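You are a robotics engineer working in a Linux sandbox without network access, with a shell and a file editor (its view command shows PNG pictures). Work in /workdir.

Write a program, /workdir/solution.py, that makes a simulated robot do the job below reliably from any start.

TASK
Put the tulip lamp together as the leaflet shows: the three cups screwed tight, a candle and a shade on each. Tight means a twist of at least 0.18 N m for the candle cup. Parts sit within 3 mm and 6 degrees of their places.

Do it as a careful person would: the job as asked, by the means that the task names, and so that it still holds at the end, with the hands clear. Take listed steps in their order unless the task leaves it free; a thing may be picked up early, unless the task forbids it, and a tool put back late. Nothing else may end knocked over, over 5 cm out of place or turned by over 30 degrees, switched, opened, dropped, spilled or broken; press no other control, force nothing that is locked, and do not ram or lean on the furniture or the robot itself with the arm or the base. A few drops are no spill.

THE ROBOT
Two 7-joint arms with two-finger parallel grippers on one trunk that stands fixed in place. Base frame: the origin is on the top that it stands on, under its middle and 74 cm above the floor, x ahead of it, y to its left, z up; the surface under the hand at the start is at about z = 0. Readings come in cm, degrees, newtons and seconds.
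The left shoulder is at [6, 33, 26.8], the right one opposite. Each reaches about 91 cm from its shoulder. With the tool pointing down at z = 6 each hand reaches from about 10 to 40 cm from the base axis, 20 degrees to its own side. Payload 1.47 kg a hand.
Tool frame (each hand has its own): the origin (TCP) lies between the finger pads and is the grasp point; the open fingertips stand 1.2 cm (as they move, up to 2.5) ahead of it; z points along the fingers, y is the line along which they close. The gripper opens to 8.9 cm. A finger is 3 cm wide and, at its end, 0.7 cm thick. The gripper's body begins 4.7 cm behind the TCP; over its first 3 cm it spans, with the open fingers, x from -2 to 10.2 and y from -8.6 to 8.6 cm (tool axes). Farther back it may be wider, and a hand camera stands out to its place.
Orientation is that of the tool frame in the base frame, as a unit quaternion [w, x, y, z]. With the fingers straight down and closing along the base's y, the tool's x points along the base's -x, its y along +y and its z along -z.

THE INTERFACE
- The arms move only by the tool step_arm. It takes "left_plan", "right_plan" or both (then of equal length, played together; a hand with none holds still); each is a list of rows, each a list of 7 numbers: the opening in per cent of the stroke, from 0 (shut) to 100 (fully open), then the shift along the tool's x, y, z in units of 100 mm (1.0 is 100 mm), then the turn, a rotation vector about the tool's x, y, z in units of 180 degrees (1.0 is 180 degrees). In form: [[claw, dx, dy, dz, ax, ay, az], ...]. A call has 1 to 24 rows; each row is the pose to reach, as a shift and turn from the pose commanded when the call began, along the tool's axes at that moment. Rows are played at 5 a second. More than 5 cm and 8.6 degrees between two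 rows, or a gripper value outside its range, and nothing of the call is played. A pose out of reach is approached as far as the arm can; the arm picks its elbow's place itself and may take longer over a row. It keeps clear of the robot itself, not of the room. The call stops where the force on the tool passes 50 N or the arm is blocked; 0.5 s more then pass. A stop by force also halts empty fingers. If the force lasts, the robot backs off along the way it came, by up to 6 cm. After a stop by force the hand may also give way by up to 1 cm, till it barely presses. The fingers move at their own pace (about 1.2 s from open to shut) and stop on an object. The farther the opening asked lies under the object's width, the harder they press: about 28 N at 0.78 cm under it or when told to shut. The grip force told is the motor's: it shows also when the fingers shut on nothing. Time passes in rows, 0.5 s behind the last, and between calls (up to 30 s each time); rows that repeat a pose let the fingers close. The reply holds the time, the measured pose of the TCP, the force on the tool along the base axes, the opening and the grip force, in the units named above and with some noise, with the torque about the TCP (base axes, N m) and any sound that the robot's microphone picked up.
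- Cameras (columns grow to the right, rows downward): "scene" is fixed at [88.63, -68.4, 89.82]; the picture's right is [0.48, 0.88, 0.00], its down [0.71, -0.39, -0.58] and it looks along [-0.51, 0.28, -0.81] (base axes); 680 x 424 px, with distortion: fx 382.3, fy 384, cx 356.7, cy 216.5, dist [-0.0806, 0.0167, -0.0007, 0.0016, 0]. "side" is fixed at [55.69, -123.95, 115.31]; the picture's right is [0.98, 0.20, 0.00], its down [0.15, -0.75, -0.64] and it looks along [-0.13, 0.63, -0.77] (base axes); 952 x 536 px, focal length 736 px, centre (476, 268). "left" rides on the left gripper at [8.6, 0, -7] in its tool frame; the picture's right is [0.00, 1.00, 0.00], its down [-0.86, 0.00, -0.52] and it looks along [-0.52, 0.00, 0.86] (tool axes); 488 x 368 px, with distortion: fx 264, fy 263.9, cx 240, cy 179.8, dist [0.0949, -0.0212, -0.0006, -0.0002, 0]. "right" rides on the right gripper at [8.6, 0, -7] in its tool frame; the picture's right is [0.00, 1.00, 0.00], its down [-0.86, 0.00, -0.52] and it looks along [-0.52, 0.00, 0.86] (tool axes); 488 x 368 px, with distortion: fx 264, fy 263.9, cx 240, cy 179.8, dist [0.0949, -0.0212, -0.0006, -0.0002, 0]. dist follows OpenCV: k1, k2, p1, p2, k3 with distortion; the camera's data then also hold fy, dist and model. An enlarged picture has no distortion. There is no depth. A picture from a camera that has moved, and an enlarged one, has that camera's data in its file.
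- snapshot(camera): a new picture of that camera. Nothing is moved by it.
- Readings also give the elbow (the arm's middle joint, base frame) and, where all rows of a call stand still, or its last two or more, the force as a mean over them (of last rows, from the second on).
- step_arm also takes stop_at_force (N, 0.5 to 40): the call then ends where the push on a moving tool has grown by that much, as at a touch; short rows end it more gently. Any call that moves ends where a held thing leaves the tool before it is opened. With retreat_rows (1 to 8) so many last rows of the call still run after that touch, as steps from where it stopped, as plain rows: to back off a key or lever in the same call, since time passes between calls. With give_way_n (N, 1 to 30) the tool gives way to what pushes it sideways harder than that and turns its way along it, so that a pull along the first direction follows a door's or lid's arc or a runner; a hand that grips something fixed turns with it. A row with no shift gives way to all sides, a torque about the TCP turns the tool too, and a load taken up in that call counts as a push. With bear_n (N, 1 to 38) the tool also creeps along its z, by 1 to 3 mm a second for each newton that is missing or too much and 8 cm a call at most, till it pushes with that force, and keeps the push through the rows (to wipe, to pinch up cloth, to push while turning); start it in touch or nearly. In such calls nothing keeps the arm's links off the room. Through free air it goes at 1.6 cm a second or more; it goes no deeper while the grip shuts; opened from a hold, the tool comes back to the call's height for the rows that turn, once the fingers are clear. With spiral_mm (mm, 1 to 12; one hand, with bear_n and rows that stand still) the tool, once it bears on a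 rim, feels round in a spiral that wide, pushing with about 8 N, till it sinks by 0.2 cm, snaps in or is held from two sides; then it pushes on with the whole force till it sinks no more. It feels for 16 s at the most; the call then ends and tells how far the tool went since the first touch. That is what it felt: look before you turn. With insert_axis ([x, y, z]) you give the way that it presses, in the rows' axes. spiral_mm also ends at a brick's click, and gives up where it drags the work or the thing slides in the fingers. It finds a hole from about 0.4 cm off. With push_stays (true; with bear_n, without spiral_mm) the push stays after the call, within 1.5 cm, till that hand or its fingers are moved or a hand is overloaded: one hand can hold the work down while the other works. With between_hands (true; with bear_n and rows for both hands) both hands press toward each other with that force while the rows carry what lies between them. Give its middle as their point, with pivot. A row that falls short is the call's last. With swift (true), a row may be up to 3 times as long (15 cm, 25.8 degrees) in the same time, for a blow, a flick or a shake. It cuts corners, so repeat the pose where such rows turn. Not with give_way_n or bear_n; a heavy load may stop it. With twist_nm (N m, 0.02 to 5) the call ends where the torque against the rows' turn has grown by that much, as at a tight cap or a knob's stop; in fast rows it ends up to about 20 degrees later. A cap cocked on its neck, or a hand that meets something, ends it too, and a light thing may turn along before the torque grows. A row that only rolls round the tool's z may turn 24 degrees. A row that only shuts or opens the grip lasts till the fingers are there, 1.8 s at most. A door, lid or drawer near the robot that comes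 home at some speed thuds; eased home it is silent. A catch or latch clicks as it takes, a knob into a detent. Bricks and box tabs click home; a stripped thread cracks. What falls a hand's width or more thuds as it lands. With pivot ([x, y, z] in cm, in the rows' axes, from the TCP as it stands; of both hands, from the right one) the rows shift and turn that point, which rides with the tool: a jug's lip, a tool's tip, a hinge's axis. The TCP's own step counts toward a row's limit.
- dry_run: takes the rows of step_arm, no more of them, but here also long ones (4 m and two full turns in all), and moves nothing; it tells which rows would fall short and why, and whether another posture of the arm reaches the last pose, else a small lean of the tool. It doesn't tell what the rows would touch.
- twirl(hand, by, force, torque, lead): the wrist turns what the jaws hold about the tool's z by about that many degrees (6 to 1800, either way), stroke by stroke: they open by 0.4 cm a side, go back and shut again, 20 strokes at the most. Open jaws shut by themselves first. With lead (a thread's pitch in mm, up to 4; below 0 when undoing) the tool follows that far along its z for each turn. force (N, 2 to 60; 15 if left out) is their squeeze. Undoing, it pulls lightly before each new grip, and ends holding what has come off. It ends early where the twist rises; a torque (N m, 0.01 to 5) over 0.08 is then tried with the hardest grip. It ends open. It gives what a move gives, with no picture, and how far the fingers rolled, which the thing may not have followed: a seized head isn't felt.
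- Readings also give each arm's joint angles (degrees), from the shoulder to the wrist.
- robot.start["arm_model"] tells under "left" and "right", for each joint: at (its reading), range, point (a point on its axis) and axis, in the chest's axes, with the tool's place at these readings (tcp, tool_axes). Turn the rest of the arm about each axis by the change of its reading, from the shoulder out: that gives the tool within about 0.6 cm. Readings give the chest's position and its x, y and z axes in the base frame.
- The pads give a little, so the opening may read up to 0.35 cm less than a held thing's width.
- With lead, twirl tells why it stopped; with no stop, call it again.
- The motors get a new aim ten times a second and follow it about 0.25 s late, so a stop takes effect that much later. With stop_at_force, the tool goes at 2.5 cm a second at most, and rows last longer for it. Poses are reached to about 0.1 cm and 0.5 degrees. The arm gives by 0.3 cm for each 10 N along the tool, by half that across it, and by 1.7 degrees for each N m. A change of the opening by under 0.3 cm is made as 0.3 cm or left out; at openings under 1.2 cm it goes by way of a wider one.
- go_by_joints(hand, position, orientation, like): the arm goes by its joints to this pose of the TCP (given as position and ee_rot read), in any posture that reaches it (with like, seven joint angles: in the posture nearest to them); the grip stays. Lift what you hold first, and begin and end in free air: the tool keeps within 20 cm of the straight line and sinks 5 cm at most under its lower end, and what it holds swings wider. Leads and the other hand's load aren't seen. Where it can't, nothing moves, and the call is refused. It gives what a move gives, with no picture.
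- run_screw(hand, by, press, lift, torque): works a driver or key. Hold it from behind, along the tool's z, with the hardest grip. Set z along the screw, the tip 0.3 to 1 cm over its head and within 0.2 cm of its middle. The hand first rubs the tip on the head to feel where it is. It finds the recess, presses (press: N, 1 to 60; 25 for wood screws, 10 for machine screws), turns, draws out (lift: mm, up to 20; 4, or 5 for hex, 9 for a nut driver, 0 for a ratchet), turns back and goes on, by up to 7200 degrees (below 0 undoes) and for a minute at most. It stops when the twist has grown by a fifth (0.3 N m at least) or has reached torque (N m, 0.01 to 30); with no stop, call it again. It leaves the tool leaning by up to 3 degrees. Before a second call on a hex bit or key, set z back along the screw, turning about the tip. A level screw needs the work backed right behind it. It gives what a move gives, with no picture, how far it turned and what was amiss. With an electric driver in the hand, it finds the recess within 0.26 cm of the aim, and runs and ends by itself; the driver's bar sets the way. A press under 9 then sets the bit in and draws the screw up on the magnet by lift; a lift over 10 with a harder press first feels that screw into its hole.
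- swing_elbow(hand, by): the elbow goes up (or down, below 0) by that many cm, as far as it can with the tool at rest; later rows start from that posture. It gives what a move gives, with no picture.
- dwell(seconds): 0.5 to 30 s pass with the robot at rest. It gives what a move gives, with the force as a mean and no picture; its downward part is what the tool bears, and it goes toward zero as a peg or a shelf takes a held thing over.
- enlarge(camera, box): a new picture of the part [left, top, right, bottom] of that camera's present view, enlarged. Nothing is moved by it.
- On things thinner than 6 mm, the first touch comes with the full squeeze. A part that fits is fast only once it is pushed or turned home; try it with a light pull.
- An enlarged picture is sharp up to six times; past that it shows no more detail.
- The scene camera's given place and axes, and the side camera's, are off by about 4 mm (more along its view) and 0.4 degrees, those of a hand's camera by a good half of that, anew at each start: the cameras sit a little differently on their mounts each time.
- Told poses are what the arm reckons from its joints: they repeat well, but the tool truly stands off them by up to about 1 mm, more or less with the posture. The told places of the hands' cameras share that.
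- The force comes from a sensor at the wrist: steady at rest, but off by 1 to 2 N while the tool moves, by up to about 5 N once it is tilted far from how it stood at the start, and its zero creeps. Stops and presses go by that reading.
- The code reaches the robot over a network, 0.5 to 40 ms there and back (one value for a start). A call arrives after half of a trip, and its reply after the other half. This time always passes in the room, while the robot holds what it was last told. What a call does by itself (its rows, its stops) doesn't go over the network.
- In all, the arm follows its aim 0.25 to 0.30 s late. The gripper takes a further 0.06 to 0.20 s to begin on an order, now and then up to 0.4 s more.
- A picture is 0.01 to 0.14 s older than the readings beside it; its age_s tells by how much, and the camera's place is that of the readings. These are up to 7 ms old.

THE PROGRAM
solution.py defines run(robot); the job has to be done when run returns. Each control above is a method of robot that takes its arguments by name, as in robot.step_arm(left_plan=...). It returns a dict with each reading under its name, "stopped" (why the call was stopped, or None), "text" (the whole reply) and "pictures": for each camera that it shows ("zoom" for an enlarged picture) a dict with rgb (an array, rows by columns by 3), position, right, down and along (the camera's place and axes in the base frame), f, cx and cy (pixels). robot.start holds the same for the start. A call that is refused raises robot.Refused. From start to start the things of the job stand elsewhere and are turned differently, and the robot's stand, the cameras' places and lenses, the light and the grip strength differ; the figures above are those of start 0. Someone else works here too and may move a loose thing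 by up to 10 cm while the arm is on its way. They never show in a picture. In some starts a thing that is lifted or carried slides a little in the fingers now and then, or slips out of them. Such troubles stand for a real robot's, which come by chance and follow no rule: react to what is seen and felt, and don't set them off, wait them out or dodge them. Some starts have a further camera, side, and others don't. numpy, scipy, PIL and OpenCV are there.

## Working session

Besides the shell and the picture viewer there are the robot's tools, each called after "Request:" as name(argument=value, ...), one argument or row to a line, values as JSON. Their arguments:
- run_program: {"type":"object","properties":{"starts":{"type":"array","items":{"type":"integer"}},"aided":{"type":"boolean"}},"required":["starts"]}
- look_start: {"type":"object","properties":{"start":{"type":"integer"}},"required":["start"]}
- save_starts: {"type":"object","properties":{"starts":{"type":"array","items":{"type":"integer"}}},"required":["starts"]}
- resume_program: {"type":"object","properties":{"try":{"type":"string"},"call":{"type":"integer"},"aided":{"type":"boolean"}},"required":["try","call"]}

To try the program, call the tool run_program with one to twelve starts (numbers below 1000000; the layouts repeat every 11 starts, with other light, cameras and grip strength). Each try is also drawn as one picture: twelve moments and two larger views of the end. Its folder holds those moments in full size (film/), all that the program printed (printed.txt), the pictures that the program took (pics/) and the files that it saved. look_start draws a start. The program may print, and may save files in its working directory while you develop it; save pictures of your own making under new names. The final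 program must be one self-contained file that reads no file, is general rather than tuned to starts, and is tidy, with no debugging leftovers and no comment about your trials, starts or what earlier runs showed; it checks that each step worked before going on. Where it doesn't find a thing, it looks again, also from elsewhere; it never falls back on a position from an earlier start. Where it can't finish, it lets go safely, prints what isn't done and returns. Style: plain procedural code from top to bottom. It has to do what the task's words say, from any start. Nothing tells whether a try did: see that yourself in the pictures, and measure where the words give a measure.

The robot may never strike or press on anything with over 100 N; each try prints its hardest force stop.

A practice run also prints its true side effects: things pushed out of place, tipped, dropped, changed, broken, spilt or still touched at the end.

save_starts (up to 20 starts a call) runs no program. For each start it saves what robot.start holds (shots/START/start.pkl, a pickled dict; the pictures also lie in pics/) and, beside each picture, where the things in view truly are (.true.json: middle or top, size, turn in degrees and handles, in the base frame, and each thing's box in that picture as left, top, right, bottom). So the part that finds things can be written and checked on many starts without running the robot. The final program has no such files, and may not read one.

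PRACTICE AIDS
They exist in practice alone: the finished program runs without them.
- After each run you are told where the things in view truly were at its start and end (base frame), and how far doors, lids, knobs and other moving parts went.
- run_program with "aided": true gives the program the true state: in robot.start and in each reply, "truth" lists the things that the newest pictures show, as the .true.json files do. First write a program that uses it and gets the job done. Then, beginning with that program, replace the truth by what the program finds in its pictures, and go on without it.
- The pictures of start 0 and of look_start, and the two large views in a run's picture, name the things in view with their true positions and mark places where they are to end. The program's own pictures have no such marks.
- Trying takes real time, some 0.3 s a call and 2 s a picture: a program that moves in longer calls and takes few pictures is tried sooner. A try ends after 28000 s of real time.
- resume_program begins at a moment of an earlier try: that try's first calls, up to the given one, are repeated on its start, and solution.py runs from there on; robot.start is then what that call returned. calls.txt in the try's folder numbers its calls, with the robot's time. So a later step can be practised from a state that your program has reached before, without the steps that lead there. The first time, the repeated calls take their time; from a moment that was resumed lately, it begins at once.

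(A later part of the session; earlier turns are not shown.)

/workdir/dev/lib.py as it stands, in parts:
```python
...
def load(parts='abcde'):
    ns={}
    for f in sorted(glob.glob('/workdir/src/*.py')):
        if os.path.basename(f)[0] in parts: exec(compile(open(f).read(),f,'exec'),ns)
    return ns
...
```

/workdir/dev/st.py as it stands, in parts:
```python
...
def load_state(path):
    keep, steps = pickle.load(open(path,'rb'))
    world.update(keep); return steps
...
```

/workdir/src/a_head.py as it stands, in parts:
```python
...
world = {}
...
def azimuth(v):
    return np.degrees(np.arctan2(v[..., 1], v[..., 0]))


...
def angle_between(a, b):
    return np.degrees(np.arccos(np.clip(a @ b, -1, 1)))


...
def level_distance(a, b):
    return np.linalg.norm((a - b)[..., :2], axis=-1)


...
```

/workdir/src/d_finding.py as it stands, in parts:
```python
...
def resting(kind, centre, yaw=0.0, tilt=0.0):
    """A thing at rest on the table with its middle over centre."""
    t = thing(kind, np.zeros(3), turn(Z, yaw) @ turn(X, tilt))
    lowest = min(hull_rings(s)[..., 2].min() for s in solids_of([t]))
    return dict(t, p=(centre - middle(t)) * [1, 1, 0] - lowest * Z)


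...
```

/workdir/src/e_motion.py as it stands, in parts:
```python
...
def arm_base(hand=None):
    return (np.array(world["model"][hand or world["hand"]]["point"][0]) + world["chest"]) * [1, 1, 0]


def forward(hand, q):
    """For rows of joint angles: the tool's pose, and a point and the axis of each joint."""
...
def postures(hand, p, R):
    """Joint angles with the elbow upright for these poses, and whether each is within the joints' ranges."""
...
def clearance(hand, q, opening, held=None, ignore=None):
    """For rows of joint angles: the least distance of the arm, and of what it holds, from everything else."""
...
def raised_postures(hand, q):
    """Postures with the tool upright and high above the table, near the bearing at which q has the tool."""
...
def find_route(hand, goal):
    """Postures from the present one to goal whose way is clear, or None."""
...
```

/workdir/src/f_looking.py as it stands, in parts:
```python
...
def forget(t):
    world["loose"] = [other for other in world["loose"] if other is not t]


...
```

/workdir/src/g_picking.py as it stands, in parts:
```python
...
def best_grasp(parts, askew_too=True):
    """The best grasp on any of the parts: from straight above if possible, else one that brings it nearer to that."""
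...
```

```bash
cd /workdir; cat src/h_*.py; cat dev/dbg.py dev/stage.py dev/st.py dev/brief.py dev/ed.py
```

```text
# ---------------------------------------------------------------- building

# Heights of the undersides on the middle post; the outer posts' are lower by DROP.
SEAT = dict(stem=2.0, collar=7.2, branch=8.4, dish=11.8, cup=12.2, candle=14.0, shade=14.6)
# Heights of the underside at which a part has to find its way onto or into something.
ENTRIES = dict(stem=(13.4, 11.8, 8.4), collar=(13.4, 11.8, 8.4), branch=(13.4, 11.8), dish=(13.4,), cup=(13.4,),
               candle=(15.8,), shade=(21.6, 15.8))
DROP = 2.4
THREAD = 0.3
# How high over its first entry a part waits while the camera looks, and how high over its seat it is let go.
HOVER = dict(dish=4.3, shade=1.2)
ABOVE_SEAT = dict(stem=0.05, cup=THREAD - 0.05, candle=-0.05, shade=-0.05)
TIGHT = 0.25
# The sideways shifts with which a part that has met a rim feels for its hole.
FEELERS = [reach * heading(a) for reach, step in ((0.12, 60), (0.25, 36)) for a in range(0, 360, step)]


def seat_of(kind, post):
    """Where this part belongs: post 0 is the middle, -1 and 1 are the branch's ends."""
    foot = world["lamp"][0]
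    return dict(thing(kind, foot["p"] + post * ARM * foot["R"][:, 0] + (SEAT[kind] - DROP * abs(post)) * Z, foot["R"]),
                post=post)


def tool_for(part_p, yaw):
    """The tool's pose that has the held part upright at this point, the camera towards yaw."""
    held = world["held"]
    R = tool_down(yaw)
    R = turn_onto(R @ held["R"][:, 2], Z) @ R
    if held["kind"] == "branch":
        R = turn(Z, wrap(2 * (yaw - azimuth(R @ held["R"][:, 0]))) / 2) @ R
    return part_p - R @ held["p"], R


def side_for(post):
    """The camera's side over this post: along the branch, and outwards at its ends."""
    foot = world["lamp"][0]
    along = foot["R"][:, 0]
    return azimuth(along * (post or np.sign(along @ (foot["p"] - arm_base()) + 1e-6)))


def measure_lamp(kind, post):
    """Refits the lamp by what is seen round the place where this part goes on; returns whether it is there."""
    lamp, others = world["lamp"], world["loose"] + held_things()
    pivot = lamp[0]["p"]
    focus = seat_of(kind, post)["p"] * [1, 1, 0] + (ENTRIES[kind][-1 if kind == "shade" else 0] - DROP * abs(post) - 0.9) * Z
    view = close_view(focus, 3.6)
    ways = freedom([0.15 * X, 0.15 * Y], [1.0 * Z] * abs(post))
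    view["focus"] = focus, 20 if kind == "branch" else 3.8
    shift = search([view], lamp, level_twists(0.8, 0.08), others)[0]["p"] - pivot
    swing = np.cross(focus - pivot, shift)[2] / ARM ** 2
    fitted = moved(lamp, np.r_[shift - np.cross(swing * Z, focus - pivot), swing * Z], pivot)
    fitted = refine([view], fitted, ways, others, fitted[0]["p"], (0.12, 0.1, 0.06, 0.06))
    match = edge_match(view, fitted, others)[0]
    if kind in ("dish", "cup"):
        view["focus"] = focus + shift + 0.3 * Z, 0.85
        debug("prelamp", None, [], [], (fitted[0]["p"] - pivot).round(2), round(azimuth(fitted[0]["R"][:, 0]), 1))
        fitted = refine([view], fitted, ways / 2, others, fitted[0]["p"], (0.12, 0.08, 0.05))
    debug("lamp", view, fitted, others, match, (fitted[0]["p"] - pivot).round(2), round(azimuth(fitted[0]["R"][:, 0]), 1))
    if match > 0.5:
        world["lamp"] = fitted
    return match > 0.5


def find_lamp_again():
    """Looks for the lamp round the place where it was, and measures it anew."""
    lamp, others = world["lamp"], world["furniture"] + held_things()
    pivot = lamp[0]["p"]
    views = survey_views(poses_over(pivot, (-25, 0, 25)))
    if not views:
        return
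    shift = search(views, lamp[:2], level_twists(12, 0.25), others)[0]["p"] - pivot
    turned = [moved(lamp, np.r_[shift, np.radians(a) * Z], pivot) for a in range(-90, 90, 3)]
    lamp = max(turned, key=lambda things: support(views, things, others)[0]) if len(lamp) > 3 else turned[30]
    lamp = refine(views, lamp, freedom([X, Y], [3 * Z] * (len(lamp) > 3)), others, lamp[0]["p"])
    note("the lamp seems to stand at", lamp[0]["p"][:2].round(1))
    if support(views, lamp, others)[0] > 0.45:
        world["lamp"] = lamp
        update_map(views)
        if len(lamp) <= 3 and np.linalg.norm(shift) > 0.7:
            put_down(0)
            measure_foot([])


def part_height():
    return held_things()[0]["p"][2]


def lower_to(height, entries):
    """Lowers the held part, slowly wherever it may meet something, till it is there or stopped."""
    p, _ = tool_pose()
    start, levels = part_height(), []
    level = start
    while level > height + 1e-3:
        careful = any(-0.3 < level - entry < 0.75 for entry in (*entries, height))
        level = max(height, level - (0.11 if careful else 0.45))
        levels.append(level)
    for first in range(0, len(levels), 24):
        here, axes = tool_pose()
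        shifts = [(p + (level - start) * Z - here) @ axes / 10 for level in levels[first:first + 24]]
        rows = [[world["claw"][world["hand"]], *map(float, shift), 0, 0, 0] for shift in shifts]
        if call("step_arm", **{world["hand"] + "_plan": rows}, stop_at_force=4)["stopped"]:
            return


def bear_down():
    """Pushes lightly on the held part and gives way sideways, so that a chamfer can guide it."""
    rows = [[world["claw"][world["hand"]], 0, 0, 0, 0, 0, 0]] * 8
    call("step_arm", **{world["hand"] + "_plan": rows}, bear_n=6, give_way_n=2)


def insert(goal, entries):
    """Lowers the held part to the goal height, feeling round where it meets a rim; returns whether it got there."""
    width, R = world["held"]["width"], tool_pose()[1]
    stuck_at, tries = np.inf, []
    while True:
        lower_to(goal, entries)
        debug("lower", None, [], [], world["reading"]["stopped"] is None, "short", round(part_height() - goal, 2), read("wrist_force").round(1), held_things()[0]["p"].round(2))
        if holds(width) and part_height() > goal + 0.15:
            bear_down()
            debug("bear", None, [], [], world["reading"]["stopped"], "short", round(part_height() - goal, 2), read("wrist_force").round(1), held_things()[0]["p"].round(2))
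        if not holds(width) or part_height() < goal + 0.2:
            return holds(width)
        if part_height() < stuck_at - 0.4:
            stuck_at, tries = part_height(), [tool_pose()[0] + shift + 0.45 * Z for shift in FEELERS]
        elif tries:
            go(tries.pop(0), R, 0.3)
        else:
            return False


def place(kind, post):
    """Takes the held part to its post and lowers it there; returns whether it was let go over the post."""
    held = world["held"]
    entries = [entry - DROP * abs(post) for entry in ENTRIES[kind]]
    for _ in range(4):
        spot = seat_of(kind, post)["p"] * [1, 1, 0]
        arrived = travel(*tool_for(spot + (entries[0] + HOVER.get(kind, 3.5)) * Z, side_for(post)))
        if not still_held():
            return level_distance(tool_pose()[0], spot) < 3
        if not arrived:
            continue
        rest()
        if not measure_held() or abs(held["R"][2, 2]) < 0.975 or abs(middle(held)[0]) > 0.9:
            note("the", kind, "does not sit well in the fingers")
            break
        if not measure_lamp(kind, post):
            find_lamp_again()
            if not still_held():
                return False
            continue
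        seat = seat_of(kind, post)
        go(*tool_for(seat["p"] * [1, 1, 0] + (entries[0] + 0.7) * Z + world.get("bias", 0), side_for(post)), 1.0)
        home = insert(seat["p"][2] + ABOVE_SEAT.get(kind, 0.03), entries)
        if home or not holds(held["width"]):
            world["held"] = None
            set_opening(held["width"] + 1.4)
            return True
        note("the", kind, "did not go down")
        go(tool_pose()[0] + (entries[0] + 2 - part_height()) * Z, None, 1.0)
    put_down(0)
    return False


def tighten(post):
    """Screws down the cup that stands on this post's thread; returns whether the twist rose as asked."""
    hand, (height, width) = world["hand"], STRAIGHT_GRIP["cup"]
    p, R = seat_of("cup", post)["p"] + (THREAD + height + fingertip(width)) * Z, tool_down(side_for(post))
    if np.linalg.norm(tool_pose()[0] - p) > 1.0:
        set_opening(width + 1.4)
        if not travel(p + 6 * Z, R):
            return False
    if go(p, R, 0.5, stop_at_force=8):
        return False
    for _ in range(3):
        reply = call("twirl", hand=hand, by=1800, lead=1.0, torque=TIGHT)
        world["claw"][hand] = float(np.clip(100 * read("opening") / STROKE, 0, 100))
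        note("the cup was turned by", reply.get("fingers rolled"), "degrees:", reply["stopped"])
        if "torque" in str(reply["stopped"]):
            return True
    return False


def track_lamp(seat):
    """Refits the whole lamp, which may have been nudged, or turned a little about this seat."""
    view, others = wide_view(world["hand"], tiled=False), world["loose"] + [seat]
    turning = 12 * (len(world["lamp"]) > 3)
    lamp = search([view], world["lamp"], level_twists(1.2, 0.15, range(-turning, turning + 1)), others, seat["p"])
    lamp = refine([view], lamp, freedom([0.3 * X, 0.3 * Y], [0.1 * turning * Z]), others, seat["p"])
    debug("track", view, lamp, others, edge_match(view, lamp, others)[0], (lamp[0]["p"] - world["lamp"][0]["p"]).round(2), round(azimuth(lamp[0]["R"][:, 0]), 1))
    if edge_match(view, lamp, others)[0] > 0.5:
        world["lamp"] = lamp


def fit_on_post(kind, post):
    """The part as a close picture shows it on its post, or None if it doesn't show there."""
    seat, others = seat_of(kind, post), known_things()
    view = close_view(middle(seat), size_of(seat) + 1.2)
    ways = freedom([0.05 * X, 0.05 * Y, 0.3 * Z], [0.7 * X, 0.7 * Y] + [2 * Z] * (kind == "branch"))
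    part = refine([view], [seat], ways, others, seat["p"])[0]
    match = edge_match(view, [part], others)[0]
    debug("seat", view, [part], others, match, (part["p"] - seat["p"]).round(2), round(angle_between(part["R"][:, 2], Z), 1))
    if match > 0.68:
        return part
    view = close_view(middle(seat) + 2 * Z, size_of(seat) + 4.5)
    rises = [dict(seat, p=seat["p"] + rise * Z) for rise in np.arange(0, ENTRIES[kind][0] - SEAT[kind] + 0.3, 0.3)]
    fits = [refine([view], search([view], [t], level_twists(0.3, 0.1), others), ways * 4, others)[0] for t in rises]
    best = max(fits, key=lambda t: edge_match(view, [t], others)[0])
    other_match = edge_match(view, [best], others)[0]
    debug("seat2", view, [best], others, other_match, (best["p"] - seat["p"]).round(2), round(angle_between(best["R"][:, 2], Z), 1))
    if other_match > max(0.55, match + 0.08):
        return best
    return part if match > 0.5 else None


def inspect(kind, post):
    """Lifts the open hand and looks at a post, from further sides if need be; returns the part on it, or None."""
    p, R = tool_pose()
    top = max(SEAT[kind] + height_of(kind), ENTRIES["dish"][0]) - DROP * abs(post)
    p[2] = max(top + 5, p[2] + 2)
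    go(p, R, 1.5)
    for swing in (0, 70, -70):
        if swing == 0 or travel(p + 3 * Z, tool_down(side_for(post) + swing)):
            rest()
            track_lamp(seat_of(kind, post))
            part = fit_on_post(kind, post)
            if part:
                return part
    return None


def take_off(part, post):
    """Grips a part that is stuck on its post and lifts it clear; returns whether it came off."""
    height, width = STRAIGHT_GRIP[part["kind"]]
    p, R = part["p"] + (height + fingertip(width)) * Z, tool_down(side_for(post))
    lift = (ENTRIES[part["kind"]][0] - DROP * abs(post) + 2 - part["p"][2]) * Z
    set_opening(width + 1.6)
    go(p * [1, 1, 0] + tool_pose()[0][2] * Z, R, 1.0)
    if not go(p, R, 0.5, stop_at_force=6) and close_on(part, width) and not go(p + lift, R, 0.6, stop_at_force=7):
        return True
    world["held"] = None
    set_opening(width + 1.6)
    go(p + lift + 4 * Z, R, 1.5)
    return False


def secure(kind, post, slack):
    """Checks a part that was let go, and tightens it if it is a cup; returns "seated", "stuck" or "off"."""
    def rise():
        return part["p"][2] - seat_of(kind, post)["p"][2] if part else np.inf

    tight = kind == "cup" and np.linalg.norm(tool_pose()[0] - seat_of(kind, post)["p"]) < 4.8 and tighten(post)
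    part = inspect(kind, post)
    for _ in range(2):
        if kind == "cup" and rise() < 0.6 and (not tight or rise() > 0.2):
            tight = tighten(post)
            part = inspect(kind, post)
    seat = seat_of(kind, post)
    if part is None:
        note("the", kind, "is not on the lamp")
        world["lost_near"] = seat["p"]
        return "off"
    if rise() > (0.6 if tight else slack) or angle_between(part["R"][:, 2], Z) > 5 or (kind == "cup" and not tight):
        note("the", kind, "is not seated: it stands", round(rise(), 2), "cm high")
        return "off" if take_off(part, post) else "stuck"
    world.update(lamp=world["lamp"] + [seat], lost_near=None)
    if kind == "branch":
        swing = np.radians(wrap(2 * (azimuth(part["R"][:, 0]) - azimuth(seat["R"][:, 0]))) / 2)
        world["lamp"] = moved(world["lamp"], np.r_[0, 0, 0, swing * Z], seat["p"])
    return "seated"


def build(kind, post):
    """Gets one part onto the lamp; returns whether it is seated there."""
    for attempt in range(6):
        in_hand = still_held() and world["held"]["kind"] == kind
        if not in_hand and not fetch(kind):
            return False
        state = secure(kind, post, 0.3 + 0.1 * attempt) if place(kind, post) else "off"
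        if state != "off":
            return state == "seated"
    return False


def assemble(steps):
    """Works through the steps, striking off each one that is done."""
    while steps and debug_state(steps) and build(*steps[0]):
        note("the {} is on post {}".format(*steps.pop(0)))


def run(robot):
    start = robot.start
    world.update(robot=robot, start=start, reading=start, model=start["arm_model"], hand="left", held=None,
                 chest=np.array(start["chest position"]), claw=dict(left=100.0, right=100.0), mount={},
                 wall=None, furniture=[], lamp=[], loose=[], phantoms=[], lost_near=None)
    world["lens"] = {hand: lens_of(hand) for hand in HANDS}
    world["fixtures"] = [thing("trunk", [0, 0, 0])] + [thing("column", arm_base(hand)) for hand in HANDS]
    steps = [("stem", 0), ("collar", 0), ("branch", 0)]
    steps += [(kind, post) for kind in ("dish", "cup", "candle") for post in (0, -1, 1)]
    steps += [("shade", post) for post in (-1, 1, 0)]
    try:
        if not map_room():
            print("Not done: the lamp's foot was not found.")
            return
        assemble(steps)
    except robot.Refused as refusal:
        note("the robot refused a call:", refusal)
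    put_down(0)
    travel(*polar_pose(world["hand"], *PARK))
    print("Not done: " + ", ".join(f"{kind} on post {post}" for kind, post in steps) if steps else "The lamp is together.")


# ---- development only
import pickle, os
def debug(tag, view, things, others, *words):
    n = world["dbg"] = world.get("dbg", 0) + 1
    note(f"  [{n}]", tag, things[0]["kind"] if things else "", *[round(float(w), 2) if isinstance(w, float) else w for w in words])
    if view is not None:
        im = view["rgb"][:, :, ::-1].copy()
        for u, v in project(view, edges(view, things, others)[0]):
            cv2.circle(im, (int(round(u)), int(round(v))), 0, (0, 255, 0), -1)
        cv2.imwrite(f"d{n:03d}_{tag}.jpg", im, [1, 92])
        keep = {k: v for k, v in view.items() if k in ("f", "centre", "camera", "told", "screens", "p", "R", "focus")}
        keep["png"] = cv2.imencode(".png", view["rgb"])[1]
        pickle.dump(dict(tag=tag, view=keep, things=things, others=others, tool=tool_pose(), mount=world["mount"], opening=float(read("opening")), time=world["reading"]["time"]), open(f"d{n:03d}.pkl", "wb"))
def note(*words):
    import time
    with open("log.txt", "a") as f:
        print(f"{world['reading']['time']:7.1f} ", *words, file=f)
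def debug_state(steps):
    keep = {k: v for k, v in world.items() if k not in ("robot", "start")}
    keep["reading"] = {k: v for k, v in world["reading"].items() if k != "pictures"}
    keep["start"] = dict(pictures={c: dict(rgb=np.zeros(p["rgb"].shape[:2], bool)) for c, p in world["start"]["pictures"].items()})
    pickle.dump((keep, list(steps)), open(f"state{15 - len(steps):02d}.pkl", "wb"))
    return len(steps) > world.get("stop_at", 0)
def debug_load(path):
    keep, old = pickle.load(open(path, "rb"))
    keep.pop("reading")
    world["phantoms"] = []; world.update(keep)
    return old
_run = run
def run(robot):
    if robot.start["time"] < 5:
        return _run(robot)
    world.update(robot=robot, reading=robot.start)
    exec(RESUME, dict(globals(), robot=robot))
# ---- development only: staged falls
_fetch = fetch
_rng = None
def _lose(p):
    world.update(held=None, lost_near=p)
def _drop():
    p, R = tool_pose(); yaw = azimuth(R[:, 0])
    for lean in _rng.permutation([-45, -35, 35, 50, 60]):
        R2 = tool_down(yaw, lean)
        way = [tool_down(yaw, lean * s) for s in (0.33, 0.66, 1)]
        q, ok = postures(world["hand"], np.array([p] * 3), np.array(way))
        if ok.all() and clearance(world["hand"], q, STROKE, world["held"]).min() > 0.5:
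            go(p, R2); note("STAGE drop", world["held"]["kind"], lean); set_opening(STROKE); _lose(p); return
    note("STAGE drop straight"); set_opening(STROKE); _lose(p)
def _roll(put):
    global LEAN_RANGE
    part = world["loose"][-1]
    rated = rate_grasps(part, grasp_choices(part, (60,), False))
    if lies(part):
        rated = [g for g in rated if part["R"][:, 2] @ heading(g["yaw"]) > 0]
    if not rated:
        note("STAGE no roll"); return False
    g = max(rated, key=lambda g: g["worth"])
    if not pick(g):
        note("STAGE pick failed"); return False
    keep, LEAN_RANGE = LEAN_RANGE, (-62, 64)
    put_down(put); LEAN_RANGE = keep
    note("STAGE rolled", part["kind"], put)
    return True
def fetch(kind):
    global _rng
    if _rng is None:
        _rng = np.random.default_rng(int(abs(world["lamp"][0]["p"][0]) * 1000))
    ok = _fetch(kind)
    key = len(world["lamp"])
    if not ok or world.get("staged") == key:
        return ok
    world["staged"] = key
    mode = _rng.choice(dict(stem="ABBC", collar="AB", branch="AD", dish="AB", cup="AABC", candle="AAB", shade="AABCN")[kind].replace("", " ").split())
    if mode == "N":
        return ok
    if mode == "A":
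        _drop()
    elif mode == "D":
        p, R = tool_pose(); world["held"]["kind"] = "branch"
        for spot in free_spots("branch"):
            yaw = azimuth(spot - arm_base()) + _rng.uniform(-60, 60)
            R2 = tool_down(yaw) @ turn(X, _rng.choice([-62, 62]))
            q, good = postures(world["hand"], spot + 9 * Z, R2)
            if good[0] and clearance(world["hand"], q, 6, world["held"]).min() > 0.5 and travel(spot + 9 * Z, R2):
                break
        note("STAGE branch sideways"); set_opening(6.0); _lose(tool_pose()[0]); go(tool_pose()[0] + 10 * Z)
    else:
        put_down(0)
        if world["lost_near"] is None and _roll(-58 if kind == "dish" else -30) and mode == "C" and world["lost_near"] is None:
            _roll(-30)
        if world["lost_near"] is None and world["loose"][-1]["kind"] == kind:
            t = world["loose"].pop(); _lose(t["p"])
    return _fetch(kind)
from lib import *
import lib
def load_state(path):
    keep, steps = pickle.load(open(path,'rb'))
    world.update(keep); return steps
def why(part,yaw,lean):
    hand=world['hand']
    p,R,width=grasp_pose(part,yaw,lean); back=standoff(part,lean)
    q,ok=postures(hand,np.array([p-s*back*R[:,2] for s in (0,.5,1)]),np.array([R]*3))
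    balls=body_balls(hand,q,width+1.1)
    best=(99,)
    for t in room_things():
        if t is part: continue
        for s in solids_of([t],BULK):
            d=distance_to(s,balls[:,:-2,:3])-balls[:,:-2,3]
            if d.min()<best[0]: best=(round(d.min(),2),t['kind'],np.unravel_index(d.argmin(),d.shape))
    print(round(yaw),lean,ok,q[0].round(),best,(balls[:,12:,2]-balls[:,12:,3]).min().round(2))
import sys,re
for run in sys.argv[1:]:
    print('==',run); out=[]; tilt='?'
    L=open('/workdir/runs/'+run+'/log.txt').read().splitlines()
    for i,l in enumerate(L):
        t=l[:7].strip(); s=l[7:].strip()
        if s.startswith('taking'):
            m=re.match(r'taking the (\w+) at \[(.*)\] lean (\S+)',s)
            nxt=[x for x in L[i+1:i+4] if 'confirm' in x][:1]
            tl=nxt[0].split('tilt')[-1].strip() if nxt and 'tilt' in nxt[0] else '?'
            out.append(f"{m[1][:4]}@{tl}/L{m[3]}")
        elif 'rival' in s:
            a=float(L[i-1].split()[4]); b=float(s.split()[3])
            if b>a+0.06: out.append(f"RIVAL({a}->{b},{s.split()[-1]})")
        elif s.startswith('['): continue
        elif ' is on post' in s: print(t,' '.join(out),'=>',s[4:]); out=[]
        elif 'turned by' in s: continue
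        else: out.append('<'+s.replace('the ','').replace('could not take','X').replace('there is no','gone')[:60]+'>')
    if out: print('END',' '.join(out))
def sub(f, a, b, new):
    f='/workdir/src/'+f; s=open(f).read(); i=s.index(a); j=s.index(b,i) if b else len(s); open(f,'w').write(s[:i]+new+s[j:])
def rep(f, a, new, n=1):
    f='/workdir/src/'+f; s=open(f).read(); assert s.count(a)>=1 and (n is None or s.count(a)==n), (s.count(a), a); open(f,'w').write(s.replace(a,new))
```

```bash
cd /workdir; python dev/brief.py 023_start27 023_start17 023_start31; grep -n "no way" runs/023_start27/log.txt | head; grep -n "no way" runs/023_start17/log.txt | head -3; ls runs/023_start27 | grep -v '^d[0-9]'
```

```text
== 023_start27
190.4 stem@0/L0 <STAGE drop stem -35> stem@104/L0 stem@104/L-30 stem@0/L0 => stem is on post 0
412.7 coll@0/L0 <STAGE rolled collar -30> coll@90/L0 coll@90/L0 coll@0/L0 <collar did not go down> => collar is on post 0
487.1 bran@0/L0 <STAGE drop branch -35> bran@0/L0 <branch has slipped out> bran@0/L0 => branch is on post 0
535.5 dish@0/L0 <STAGE drop dish -35> dish@0/L0 => dish is on post 0
631.8 dish@0/L0 <STAGE rolled dish -58> dish@0/L0 => dish is on post -1
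726.6 dish@0/L16 <X dish: no room for hand> dish@0/L24 dish@0/L0 <STAGE drop dish -35> dish@0/L0 => dish is on post 1
914.5 cup@0/L0 <STAGE rolled cup -30> <STAGE no roll> cup@0/L0 RIVAL(0.42->0.92,90) cup@0/L0 => cup is on post 0
1189.2 cup@0/L-16 cup@0/L0 <STAGE rolled cup -30> <STAGE no roll> cup@?/L-16 <X cup: no way there> cup@?/L-24 <X cup: no way there> cup@?/L-30 <X cup: no way there> cup@?/L-35 <X cup: no way there> cup@?/L0 <X cup: no way there> cup@90/L-8 <X cup: no way there> cup@90/L8 cup@90/L-16 cup@0/L0 => cup is on post -1
1385.2 cup@90/L-16 cup@0/L0 <STAGE drop cup -35> cup@0/L0 => cup is on post 1
1440.0 cand@0/L0 <STAGE drop candle 35> cand@0/L0 => candle is on post 0
1528.1 cand@0/L0 <STAGE drop candle -45> cand@90/L-24 cand@0/L0 => candle is on post -1
END cand@90/L0 cand@90/L-24 RIVAL(0.87->0.97,90) cand@90/L0 cand@90/L-24 cand@?/L0 <X candle: no way there> cand@?/L0 <X candle: no way there> cand@?/L0 <X candle: no way there> cand@?/L-8 <X candle: no way there> cand@?/L8 <X candle: no way there> cand@?/L-16 <X candle: no way there> cand@?/L16 <X candle: no way there> cand@?/L-8 <X candle: no way there> cand@?/L-8 <X candle: no way there> cand@?/L8 <X candle: no way there> cand@?/L8 <X candle: no way there> cand@?/L-16 <X candle: no way there> cand@?/L-16 <X candle: no way there> cand@?/L16 <X candle: no way there> cand@?/L16 <X candle: no way there> cand@?/L-24 <X candle: no way there> cand@?/L-30 <X candle: no way there> cand@?/L24 <X candle: no way there> cand@?/L-35 <X candle: no way there> cand@?/L-24 <X candle: no way there>
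== 023_start17
162.1 stem@0/L0 <STAGE no roll> stem@0/L0 <gone stem at [ 60.8 -44.7]> <X stem: it is not between fingers> stem@0/L0 => stem is on post 0
257.2 coll@0/L0 <STAGE drop collar -35> coll@0/L-35 <collar has slipped out> coll@0/L0 => collar is on post 0
316.5 bran@0/L0 <STAGE drop branch 35> bran@0/L0 => branch is on post 0
430.5 dish@0/L0 <STAGE rolled dish -58> dish@0/L-8 dish@0/L0 => dish is on post 0
507.4 dish@0/L-16 dish@0/L0 <STAGE drop dish -45> dish@0/L0 => dish is on post -1
586.4 dish@0/L-30 dish@0/L0 <STAGE drop dish -45> dish@0/L0 => dish is on post 1
816.0 cup@0/L0 <STAGE rolled cup -30> <STAGE rolled cup -30> cup@0/L0 RIVAL(0.59->0.95,180) cup@0/L0 => cup is on post 0
1063.2 cup@0/L0 <STAGE rolled cup -30> cup@0/L0 <gone cup at [21.1  0. ]> cup@0/L0 RIVAL(0.46->0.55,120) <gone cup at [21.3  1.4]> <X cup: it is not between fingers> cup@90/L-16 cup@0/L0 => cup is on post -1
END cup@180/L-16 cup@90/L-16 RIVAL(0.41->0.62,57) cup@57/L0 cup@?/L0 <X cup: no way there> cup@?/L0 <X cup: no way there> cup@?/L-8 <X cup: no way there> cup@?/L-16 <X cup: no way there> cup@?/L8 <X cup: no way there> cup@?/L8 <X cup: no way there> cup@?/L-8 <X cup: no way there> cup@?/L16 <X cup: no way there> cup@?/L16 <X cup: no way there> cup@?/L-16 <X cup: no way there> cup@?/L-24 <X cup: no way there> cup@?/L-30 <X cup: no way there> cup@?/L24 <X cup: no way there> cup@?/L24 <X cup: no way there> cup@?/L-35 <X cup: no way there> cup@?/L-30 <X cup: no way there> cup@?/L-24 <X cup: no way there> cup@?/L32 <X cup: no way there> cup@?/L-35 <X cup: no way there> cup@?/L32 <X cup: no way there> cup@?/L42 <X cup: no way there>
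== 023_start31
232.3 stem@0/L8 stem@0/L0 <STAGE rolled stem -30> stem@104/L-30 stem@0/L0 => stem is on post 0
313.8 coll@0/L0 <gone collar at [27.2 14.5]> <X collar: it is not between fingers> <STAGE pick failed> coll@0/L0 => collar is on post 0
365.4 bran@0/L0 <STAGE drop branch 50> bran@0/L0 => branch is on post 0
458.2 dish@0/L0 <STAGE rolled dish -58> dish@0/L0 => dish is on post 0
513.1 dish@0/L0 <STAGE drop dish -35> dish@0/L0 => dish is on post -1
646.4 dish@0/L32 dish@0/L0 <STAGE rolled dish -58> dish@0/L0 => dish is on post 1
854.9 cup@0/L0 <STAGE rolled cup -30> <STAGE no roll> cup@0/L-16 cup@0/L0 => cup is on post 0
1065.3 cup@90/L-16 <cup has slipped out> cup@0/L0 RIVAL(0.44->0.9,57) cup@57/L16 cup@0/L0 <STAGE drop cup -45> cup@0/L0 => cup is on post -1
1309.4 cup@0/L-30 cup@0/L0 <STAGE drop cup -45> cup@120/L-16 <cup has slipped out> cup@0/L-8 RIVAL(0.37->0.9,57) cup@57/L-8 cup@57/L0 cup@0/L0 => cup is on post 1
1362.9 cand@0/L0 <STAGE drop candle 60> cand@0/L0 => candle is on post 0
1458.8 cand@0/L0 <gone candle at [ 29.6 -36.8]> cand@0/L-16 cand@0/L0 <STAGE drop straight> cand@0/L0 => candle is on post -1
2502.8 cand@90/L-30 RIVAL(0.87->0.96,90) cand@90/L-24 cand@0/L0 <STAGE drop straight> cand@0/L0 <candle did not go down> <candle did not go down> <candle did not go down> <candle did not go down> cand@0/L0 <candle did not go down> <candle did not go down> <candle did not go down> <candle does not sit well in fingers> cand@0/L0 <candle did not go down> <candle did not go down> <candle does not sit well in fingers> cand@0/L0 <gone candle at [ 22.5 -10.3]> cand@0/L0 RIVAL(0.58->0.94,90) cand@90/L0 cand@90/L-24 cand@0/L0 => candle is on post 1
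2632.2 shad@0/L0 <STAGE rolled shade -30> <STAGE rolled shade -30> shad@0/L0 RIVAL(0.47->0.93,180) shad@0/L0 => shade is on post -1
2765.7 shad@0/L0 <STAGE rolled shade -30> <STAGE no roll> shad@90/L-16 shad@0/L0 => shade is on post 1
2916.6 shad@180/L-16 shad@90/L-16 <a move was not finished: stopped (right hand): held thing le> <shade has slipped out> shad@90/L-16 shad@0/L0 <STAGE drop straight> shad@0/L0 => shade is on post 0
210: 1008.3  could not take the cup: no way there
212: 1009.5  could not take the cup: no way there
214: 1010.8  could not take the cup: no way there
216: 1012.0  could not take the cup: no way there
218: 1013.2  could not take the cup: no way there
220: 1014.5  could not take the cup: no way there
311: 1617.5  could not take the candle: no way there
313: 1618.8  could not take the candle: no way there
315: 1620.4  could not take the candle: no way there
317: 1621.9  could not take the candle: no way there
201: 1128.9  could not take the cup: no way there
203: 1130.3  could not take the cup: no way there
205: 1132.2  could not take the cup: no way there
calls.txt
film
film.png
log.txt
pics
printed.txt
solution.py
state00.pkl
state01.pkl
state02.pkl
state03.pkl
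state04.pkl
state05.pkl
state06.pkl
state07.pkl
state08.pkl
state09.pkl
state10.pkl
state11.pkl
```

```bash
cd /workdir; sed -n 295,315p runs/023_start27/log.txt; sed -n 190,203p runs/023_start17/log.txt; sed -n 200,212p runs/023_start27/log.txt; awk '$0 ~ /16[01][0-9]\./' runs/023_start27/calls.txt | cut -c1-330 | tail -22; cat dev/lib.py | head -60
```

```text
 1534.7    [215] rival candle 0.9 tilt 90
 1539.1    [216] confirm candle 0.94 1.0 [0.04 0.05 0.  ] tilt 90
 1547.8    [217] held candle 0.89 0.9 [3.84 0.   1.67] (array([3.87, 0.03, 1.66]), array([0. , 0.1, 0. ])) (array([3.91, 0.03, 1.57]), array([-0.2,  0.6, -0. ]))
 1556.0  taking the candle at [ 60.8 -57.4   1. ] lean -24
 1561.7    [218] confirm candle 0.87 1.0 [0.03 0.01 0.  ] tilt 90
 1561.7    [219] rival candle 0.97 tilt 90
 1561.7  taking the candle at [ 61.2 -57.9   1. ] lean 0
 1567.6    [220] confirm candle 0.87 1.0 [-0.01 -0.    0.  ] tilt 90
 1571.7    [221] confirm candle 0.94 1.0 [-0.01  0.03  0.  ] tilt 90
 1578.6    [222] held candle 0.76 0.77 [-3.8   0.01  1.73] (array([-3.8 ,  0.01,  1.68]), array([ 0. , -0.5,  0. ])) (array([-3.72,  0.  ,  1.63]), array([-0. ,  0.1, -0. ]))
 1586.9  taking the candle at [ 54.6 -61.    1. ] lean -24
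 1590.6    [223] confirm candle 0.9 1.0 [-0.01 -0.01  0.  ] tilt 90
 1590.6    [224] rival candle 0.94 tilt 90
 1594.9    [225] confirm candle 0.82 1.0 [-0.06  0.01  0.  ] tilt 90
 1608.0    [226] held candle 0.87 0.89 [-2.46  0.01  3.51] (array([-2.59,  0.01,  3.49]), array([ 0.1, -0.2, -0. ])) (array([-2.57, -0.02,  3.49]), array([ 0.7, -0.1, -0. ]))
 1616.5  taking the candle at [ 48.1 -63.6   3.5] lean 0
 1617.5  could not take the candle: no way there
 1617.5  taking the candle at [ 48.1 -63.6   3.5] lean 0
 1618.8  could not take the candle: no way there
 1618.8  taking the candle at [ 48.1 -63.6   3.5] lean 0
 1620.4  could not take the candle: no way there
 1068.9    [137] confirm cup 0.95 1.0 [-0.02 -0.02  0.  ] tilt 180
 1073.4    [138] confirm cup 0.91 1.0 [-0.08 -0.02  0.  ] tilt 180
 1085.1    [139] held cup 0.9 0.9 [-0.6  -0.   -0.37] (array([-0.53,  0.  , -0.44]), array([-0. ,  0.1,  0. ])) (array([-0.48,  0.  , -0.5 ]), array([ 0. ,  0.1, -0. ]))
 1093.6  taking the cup at [30.1 -6.3  2.1] lean -16
 1100.6    [140] confirm cup 0.41 1.0 [-0.91  0.58  0.  ] tilt 90
 1100.6    [141] rival cup 0.62 tilt 57
 1100.6  taking the cup at [29.1 -5.6  2. ] lean 0
 1105.9    [142] confirm cup 0.91 1.0 [-0.    0.01  0.  ] tilt 57
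 1110.1    [143] confirm cup 0.9 1.0 [0.   0.02 0.  ] tilt 57
 1119.2    [144] held cup 0.92 0.92 [-1.62  0.    2.53] (array([-1.58,  0.  ,  2.52]), array([-0.1,  1.4, -0. ])) (array([-1.56,  0.01,  2.51]), array([-0.5,  1.6, -0. ]))
 1127.9  taking the cup at [ 22.5 -10.4   1.8] lean 0
 1128.9  could not take the cup: no way there
 1128.9  taking the cup at [ 22.5 -10.4   1.8] lean 0
 1130.3  could not take the cup: no way there
  941.7  taking the cup at [18.3  5.1  1.8] lean 0
  945.1    [157] confirm cup 0.93 1.0 [ 0.01 -0.03  0.  ] tilt 0
  949.3    [158] confirm cup 0.92 1.0 [-0.04 -0.01  0.  ] tilt 0
  956.3    [159] held cup 0.92 0.92 [-0.    0.01  3.84] (array([0.  , 0.02, 3.81]), array([0. , 0.1, 0. ])) (array([0.02, 0.02, 3.79]), array([0. , 0.1, 0. ]))
  973.6    [160] confirm cup 0.9 1.0 [0.02 0.   0.  ] tilt 0
  977.8    [161] confirm cup 0.92 1.0 [ 0.03 -0.01  0.  ] tilt 0
  990.0    [162] held cup 0.89 0.89 [-1.67  0.    2.44] (array([-1.63,  0.02,  2.4 ]), array([-0. ,  0.2, -0. ])) (array([-1.62,  0.02,  2.38]), array([-0.3,  0.1, -0. ]))
  998.5  STAGE rolled cup -30
  998.5  STAGE no roll
  998.5  taking the cup at [24.7 -6.9  2.1] lean -16
 1008.3  could not take the cup: no way there
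 1008.3  taking the cup at [24.7 -6.9  2.1] lean -24
 1009.5  could not take the cup: no way there
1125 1600.9 s go_by_joints
1126 1603.5 s go_by_joints
1127 1605.3 s go_by_joints
1128 1607.0 s go_by_joints
1129 1608.0 s dwell
1130 1608.0 s enlarge
1131 1608.3 s enlarge
1132 1611.0 s step_arm
1133 1613.8 s step_arm
1134 1614.9 s step_arm
1135 1616.5 s step_arm
1136 1617.5 s step_arm
1137 1618.8 s step_arm
import sys,json,glob,os,pickle,time
import numpy as np, cv2
def load(parts='abcde'):
    ns={}
    for f in sorted(glob.glob('/workdir/src/*.py')):
        if os.path.basename(f)[0] in parts: exec(compile(open(f).read(),f,'exec'),ns)
    return ns
NS=load('abcdefgh'); globals().update({k:v for k,v in NS.items() if not k.startswith('__')})
world.update(mount={},fixtures=[thing('trunk',[0,0,0]),thing('column',[6,33,0]),thing('column',[6,-33,0])],furniture=[],lamp=[],loose=[],held=None,wall=None,phantoms=[])
RM=np.array([[0,1,0],[-0.855,0,-0.518],[-0.518,0,0.855]]).T
def shot_of(f):
    c=json.load(open(f[:-4]+'.json')); c['rgb']=cv2.imread(f)[:,:,::-1].copy(); return c
def tool_of(c):
    R=np.column_stack([c['right'],c['down'],c['along']])@RM.T
    return np.array(c['position'])-R@[8.6,0,-7],R
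def survey_views(run):
    fs=sorted(glob.glob(f'{run}/pics/*_zoom.png')); out=[]
    for i in range(0,len(fs),4):
        s=stitched([shot_of(f) for f in fs[i:i+4]])
        if out and np.allclose(s['position'],out[-1]['told'][0],atol=.1): continue
        out.append(view_of(s,'hand',finger_solids(*tool_of(s),8.89)))
    return out
KIND={'red stem':'stem','brass collar':'collar','brass branch':'branch','drip dish':'dish','white candle':'candle','tulip shade':'shade','candle cup':'cup','candle block':'block','lamp leaflet':'leaflet','lamp foot':'foot'}
def truth_things(run):
    out=[]
    for t in json.load(open(run+'/truth.json')):
        k=KIND[t['name']]; R=turn(Z,t['yaw']); p=np.array(t['centre'])*[1,1,0]
        out.append(dict(thing(k,p,R),tilt=t['tilt'],raw=t))
    return out
def draw(view,things,others=(),scale=1,img=None,col=(0,255,0)):
    im=cv2.resize(view['rgb'][:,:,::-1],None,fx=scale,fy=scale,interpolation=cv2.INTER_CUBIC) if img is None else img
    for t in things:
        P,N,sh=edges(view,[t],[o for o in list(things)+list(others) if o is not t])
        for u,v in (project(view,P)+.5)*scale-.5: cv2.circle(im,(int(round(u)),int(round(v))),0 if scale<2 else 1,col,-1)
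    return im
def logged_views(run):
    L=json.load(open(run+'/log.json')); fs=sorted(glob.glob(f'{run}/pics/*_zoom.png')); out=[]
    world.update(model=L['model'],chest=np.array(L['chest']))
    for i,e in enumerate(L['log']):
        world['reading']=dict(e['reading'],time=0)
        s=stitched([shot_of(f) for f in fs[4*i:4*i+4]])
        out.append(view_of(s,e['camera'],robot_screens(e['camera'])))
    return out
def setup(s):
    run=f'runs/012_start{s}' if isinstance(s,int) else f'runs/011_start{s}'
    T=truth_things(run); sg=[t for t in T if t['kind']=='foot'][0]['p'][1]>0
    L=json.load(open('runs/012_start%d/log.json'%(2 if sg else 1))); hand='left' if sg else 'right'
    world.update(model=L['model'],chest=np.array(L['chest']),hand=hand,reading=dict(L['log'][0]['reading'],time=0))
    F=pickle.load(open(run+'/found.pkl','rb'))
    lf=F[0]; world.update(furniture=[lf],lamp=[F[1]],loose=F[2:],wall=(lf['R'][:,1],lf['p']@lf['R'][:,1]+16))
def dbg_load(f):
    d=pickle.load(open(f,'rb')); k=d['view']; world['mount']=d['mount']
    p,R=k['told']
    shot=dict(rgb=cv2.imdecode(k['png'],1),f=k['f'],cx=k['centre'][0],cy=k['centre'][1],position=p,right=R[:,0],down=R[:,1],along=R[:,2])
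    v=view_of(shot,k['camera'],k['screens'])
    if 'focus' in k: v['focus']=k['focus']
    d['view']=v; return d
```

```bash
cd /workdir/dev; cat > t_noway.py <<'EOF'
from st import *
def case(run,state,d,kind,spot):
    load_state(f'/workdir/runs/{run}/state{state:02d}.pkl')
    D=pickle.load(open(f'/workdir/runs/{run}/d{d:03d}.pkl','rb'))
    p,R=D['tool']; hand=world['hand']
    print(run,'tool',p.round(1),'lean',angle_between(R[:,2],-Z).round(1),'yaw',azimuth(np.cross(R[:,1],-Z)).round(1),'bearing',azimuth(p-arm_base()).round(1), level_distance(p,arm_base()).round(1))
    p=p-6*Z-7*R[:,2]
    q,ok=postures(hand,p,R); print(q.round(1),ok)
    old=min([t for t in world['loose'] if t['kind']==kind],key=lambda t:0)
    forget(old); part=resting(kind,np.array(spot)); world['loose'].append(part)
    world['reading'][hand+'_joint angles']=q[0]; world['reading'][hand+'_opening']=5.0
    world['reading'][hand+'_position']=p; world['reading'][hand+'_ee_rot']=np.roll(Rotation.from_matrix(R).as_quat(),1)
    world['held']=None
    g=best_grasp([part]); goal,ok=postures(hand,g['p']-g['back']*g['R'][:,2],g['R'])
    print('goal',goal.round(1),'route',find_route(hand,goal[0]))
    start=q[0]
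    print('gap',clearance(hand,q,5.0))
    for v in raised_postures(hand,start)[:8]:
        qq=np.linspace(start,v,12); print(v.round(0),clearance(hand,qq,5.0).round(1),forward(hand,qq)[0][:,2].round(1))
    return start,goal[0]
if __name__=='__main__':
    case('023_start27',11,226,'candle',[48.1,-63.6,0])
    case('023_start17',8,144,'cup',[22.5,-10.4,0])
EOF
python t_noway.py
```

```text
023_start27 tool [ 47.2 -61.6   9.8] lean 63.8 yaw -65.9 bearing -34.8 50.2
[[ -12.8   12.2    0.   149.4 -117.3   53.9  161.7]] [ True]
goal [[-36.   14.7   0.  112.7  -0.   52.6  -0. ]] route None
gap [0.34178269]
[-31.  -2.   0. 124.   0.  58. 162.] [ 0.3 -1.1 -0.3  2.2  5.   6.3  7.4  8.   8.5  9.   9.9 11.5] [ 6.9  8.3  9.5 10.5 11.3 12.  12.7 13.5 14.6 15.9 17.7 20. ]
[-31.  -6.   0. 115.   0.  71. 162.] [ 0.3 -1.3  0.6  4.2  7.8  9.9 11.4 12.2 13.1 14.7 15.4 15.5] [ 6.9  9.4 11.6 13.6 15.2 16.6 17.9 19.2 20.7 22.6 25.  28. ]
[-31.  -5.   0. 101.   0.  84. 162.] [ 0.3 -1.3  1.8  6.4 11.  12.9 14.5 15.  15.2 15.3 15.4 15.5] [ 6.9 10.4 13.7 16.6 19.1 21.2 23.1 24.9 26.9 29.3 32.3 36. ]
[-31.  -2.   0.  84.   0.  98. 162.] [ 0.3 -1.2  3.3  9.  14.  14.7 14.7 14.8 14.9 15.  15.1 15.2] [ 6.9 11.5 15.9 19.8 23.1 26.  28.4 30.8 33.2 36.2 39.7 44. ]
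[-31. -70.   0. 168.   0.  82. 162.] [0.3 0.7 3.2 6.5 7.8 7.2 6.8 6.5 6.4 6.1 3.9 1.3] [ 6.9 11.2 14.7 17.4 19.2 20.3 20.6 20.5 20.1 19.8 19.7 20. ]
[-31. -66.   0. 154.   0.  92. 162.] [ 0.3  0.4  3.5  7.5  9.9  9.8  9.9 10.  10.3  8.6  5.4  2.8] [ 6.9 12.  16.4 19.9 22.5 24.2 25.2 25.7 26.  26.3 26.9 28. ]
[-31. -60.   0. 138.   0. 102. 162.] [ 0.3  0.2  3.9  8.7 11.2 11.9 12.6 12.9 13.  12.7 10.7  9.7] [ 6.9 12.7 17.9 22.2 25.6 28.  29.6 30.8 31.7 32.8 34.2 36. ]
[-31. -52.   0. 121.   0. 111. 162.] [ 0.3  0.   4.6 10.2 12.3 13.2 14.2 14.5 14.2 13.9 13.3 11.8] [ 6.9 13.4 19.4 24.5 28.6 31.7 34.  35.8 37.5 39.3 41.4 44. ]
023_start17 tool [ 21.2 -10.2   8.8] lean 57.1 yaw -6.1 bearing 56.2 27.4
[[108.4   0.8   0.  160.5 -56.6  66.2 161.4]] [ True]
goal [[ 53.9 -27.    0.  164.1  -0.   43.    0. ]] route None
gap [0.52348607]
[ 68. -45.   0. 158.  -0.  66. 161.] [ 0.5 -1.1 -2.1 -1.5  0.2  2.5  5.1  6.7  7.   7.3  7.6  8. ] [ 6.6  7.6  8.5  9.4 10.3 11.3 12.4 13.6 15.  16.5 18.1 20. ]
[ 68. -46.   0. 146.  -0.  80. 161.] [ 0.5 -1.7 -3.1 -2.1  0.3  3.1  6.   8.8 10.7 11.2 10.4  9.9] [ 6.6  8.2  9.8 11.5 13.1 14.9 16.7 18.6 20.7 23.  25.4 28. ]
[ 68. -43.   0. 131.  -0.  92. 161.] [ 0.5 -2.4 -4.1 -2.3  0.8  4.   7.2 10.1 12.6 13.9 13.8 13.8] [ 6.6  8.8 11.1 13.4 15.8 18.2 20.8 23.6 26.4 29.5 32.7 36. ]
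[ 68. -38.   0. 114.  -0. 104. 161.] [ 0.5 -3.2 -5.  -1.9  1.8  4.9  7.7 10.5 13.2 14.4 14.2 14. ] [ 6.6  9.3 12.2 15.2 18.4 21.7 25.1 28.6 32.3 36.1 40.  44. ]
[ 68. -70.   0. 168.  -0.  82. 161.] [ 0.5 -0.8 -1.   0.2  2.3  4.7  5.   5.1  5.4  4.   2.6  1.3] [ 6.6  8.4 10.  11.4 12.7 13.8 14.8 15.8 16.8 17.8 18.8 20. ]
[ 68. -66.   0. 154.  -0.  92. 161.] [ 0.5 -1.5 -2.2 -0.8  1.7  4.5  7.4  8.7  6.9  5.3  3.9  2.8] [ 6.6  8.9 11.1 13.2 15.1 17.  18.8 20.6 22.4 24.2 26.1 28. ]
[ 68. -60.   0. 138.  -0. 102. 161.] [ 0.5 -2.2 -3.3 -1.5  1.5  4.7  7.8 10.9 10.1  9.4  9.3  9.7] [ 6.6  9.4 12.1 14.8 17.5 20.1 22.7 25.3 28.  30.7 33.3 36. ]
[ 68. -52.   0. 121.  -0. 111. 161.] [ 0.5 -3.  -4.3 -1.5  2.   5.5  8.8 11.8 14.  13.9 13.7 13.7] [ 6.6  9.8 13.1 16.5 19.9 23.3 26.8 30.2 33.8 37.3 40.7 44. ]
```

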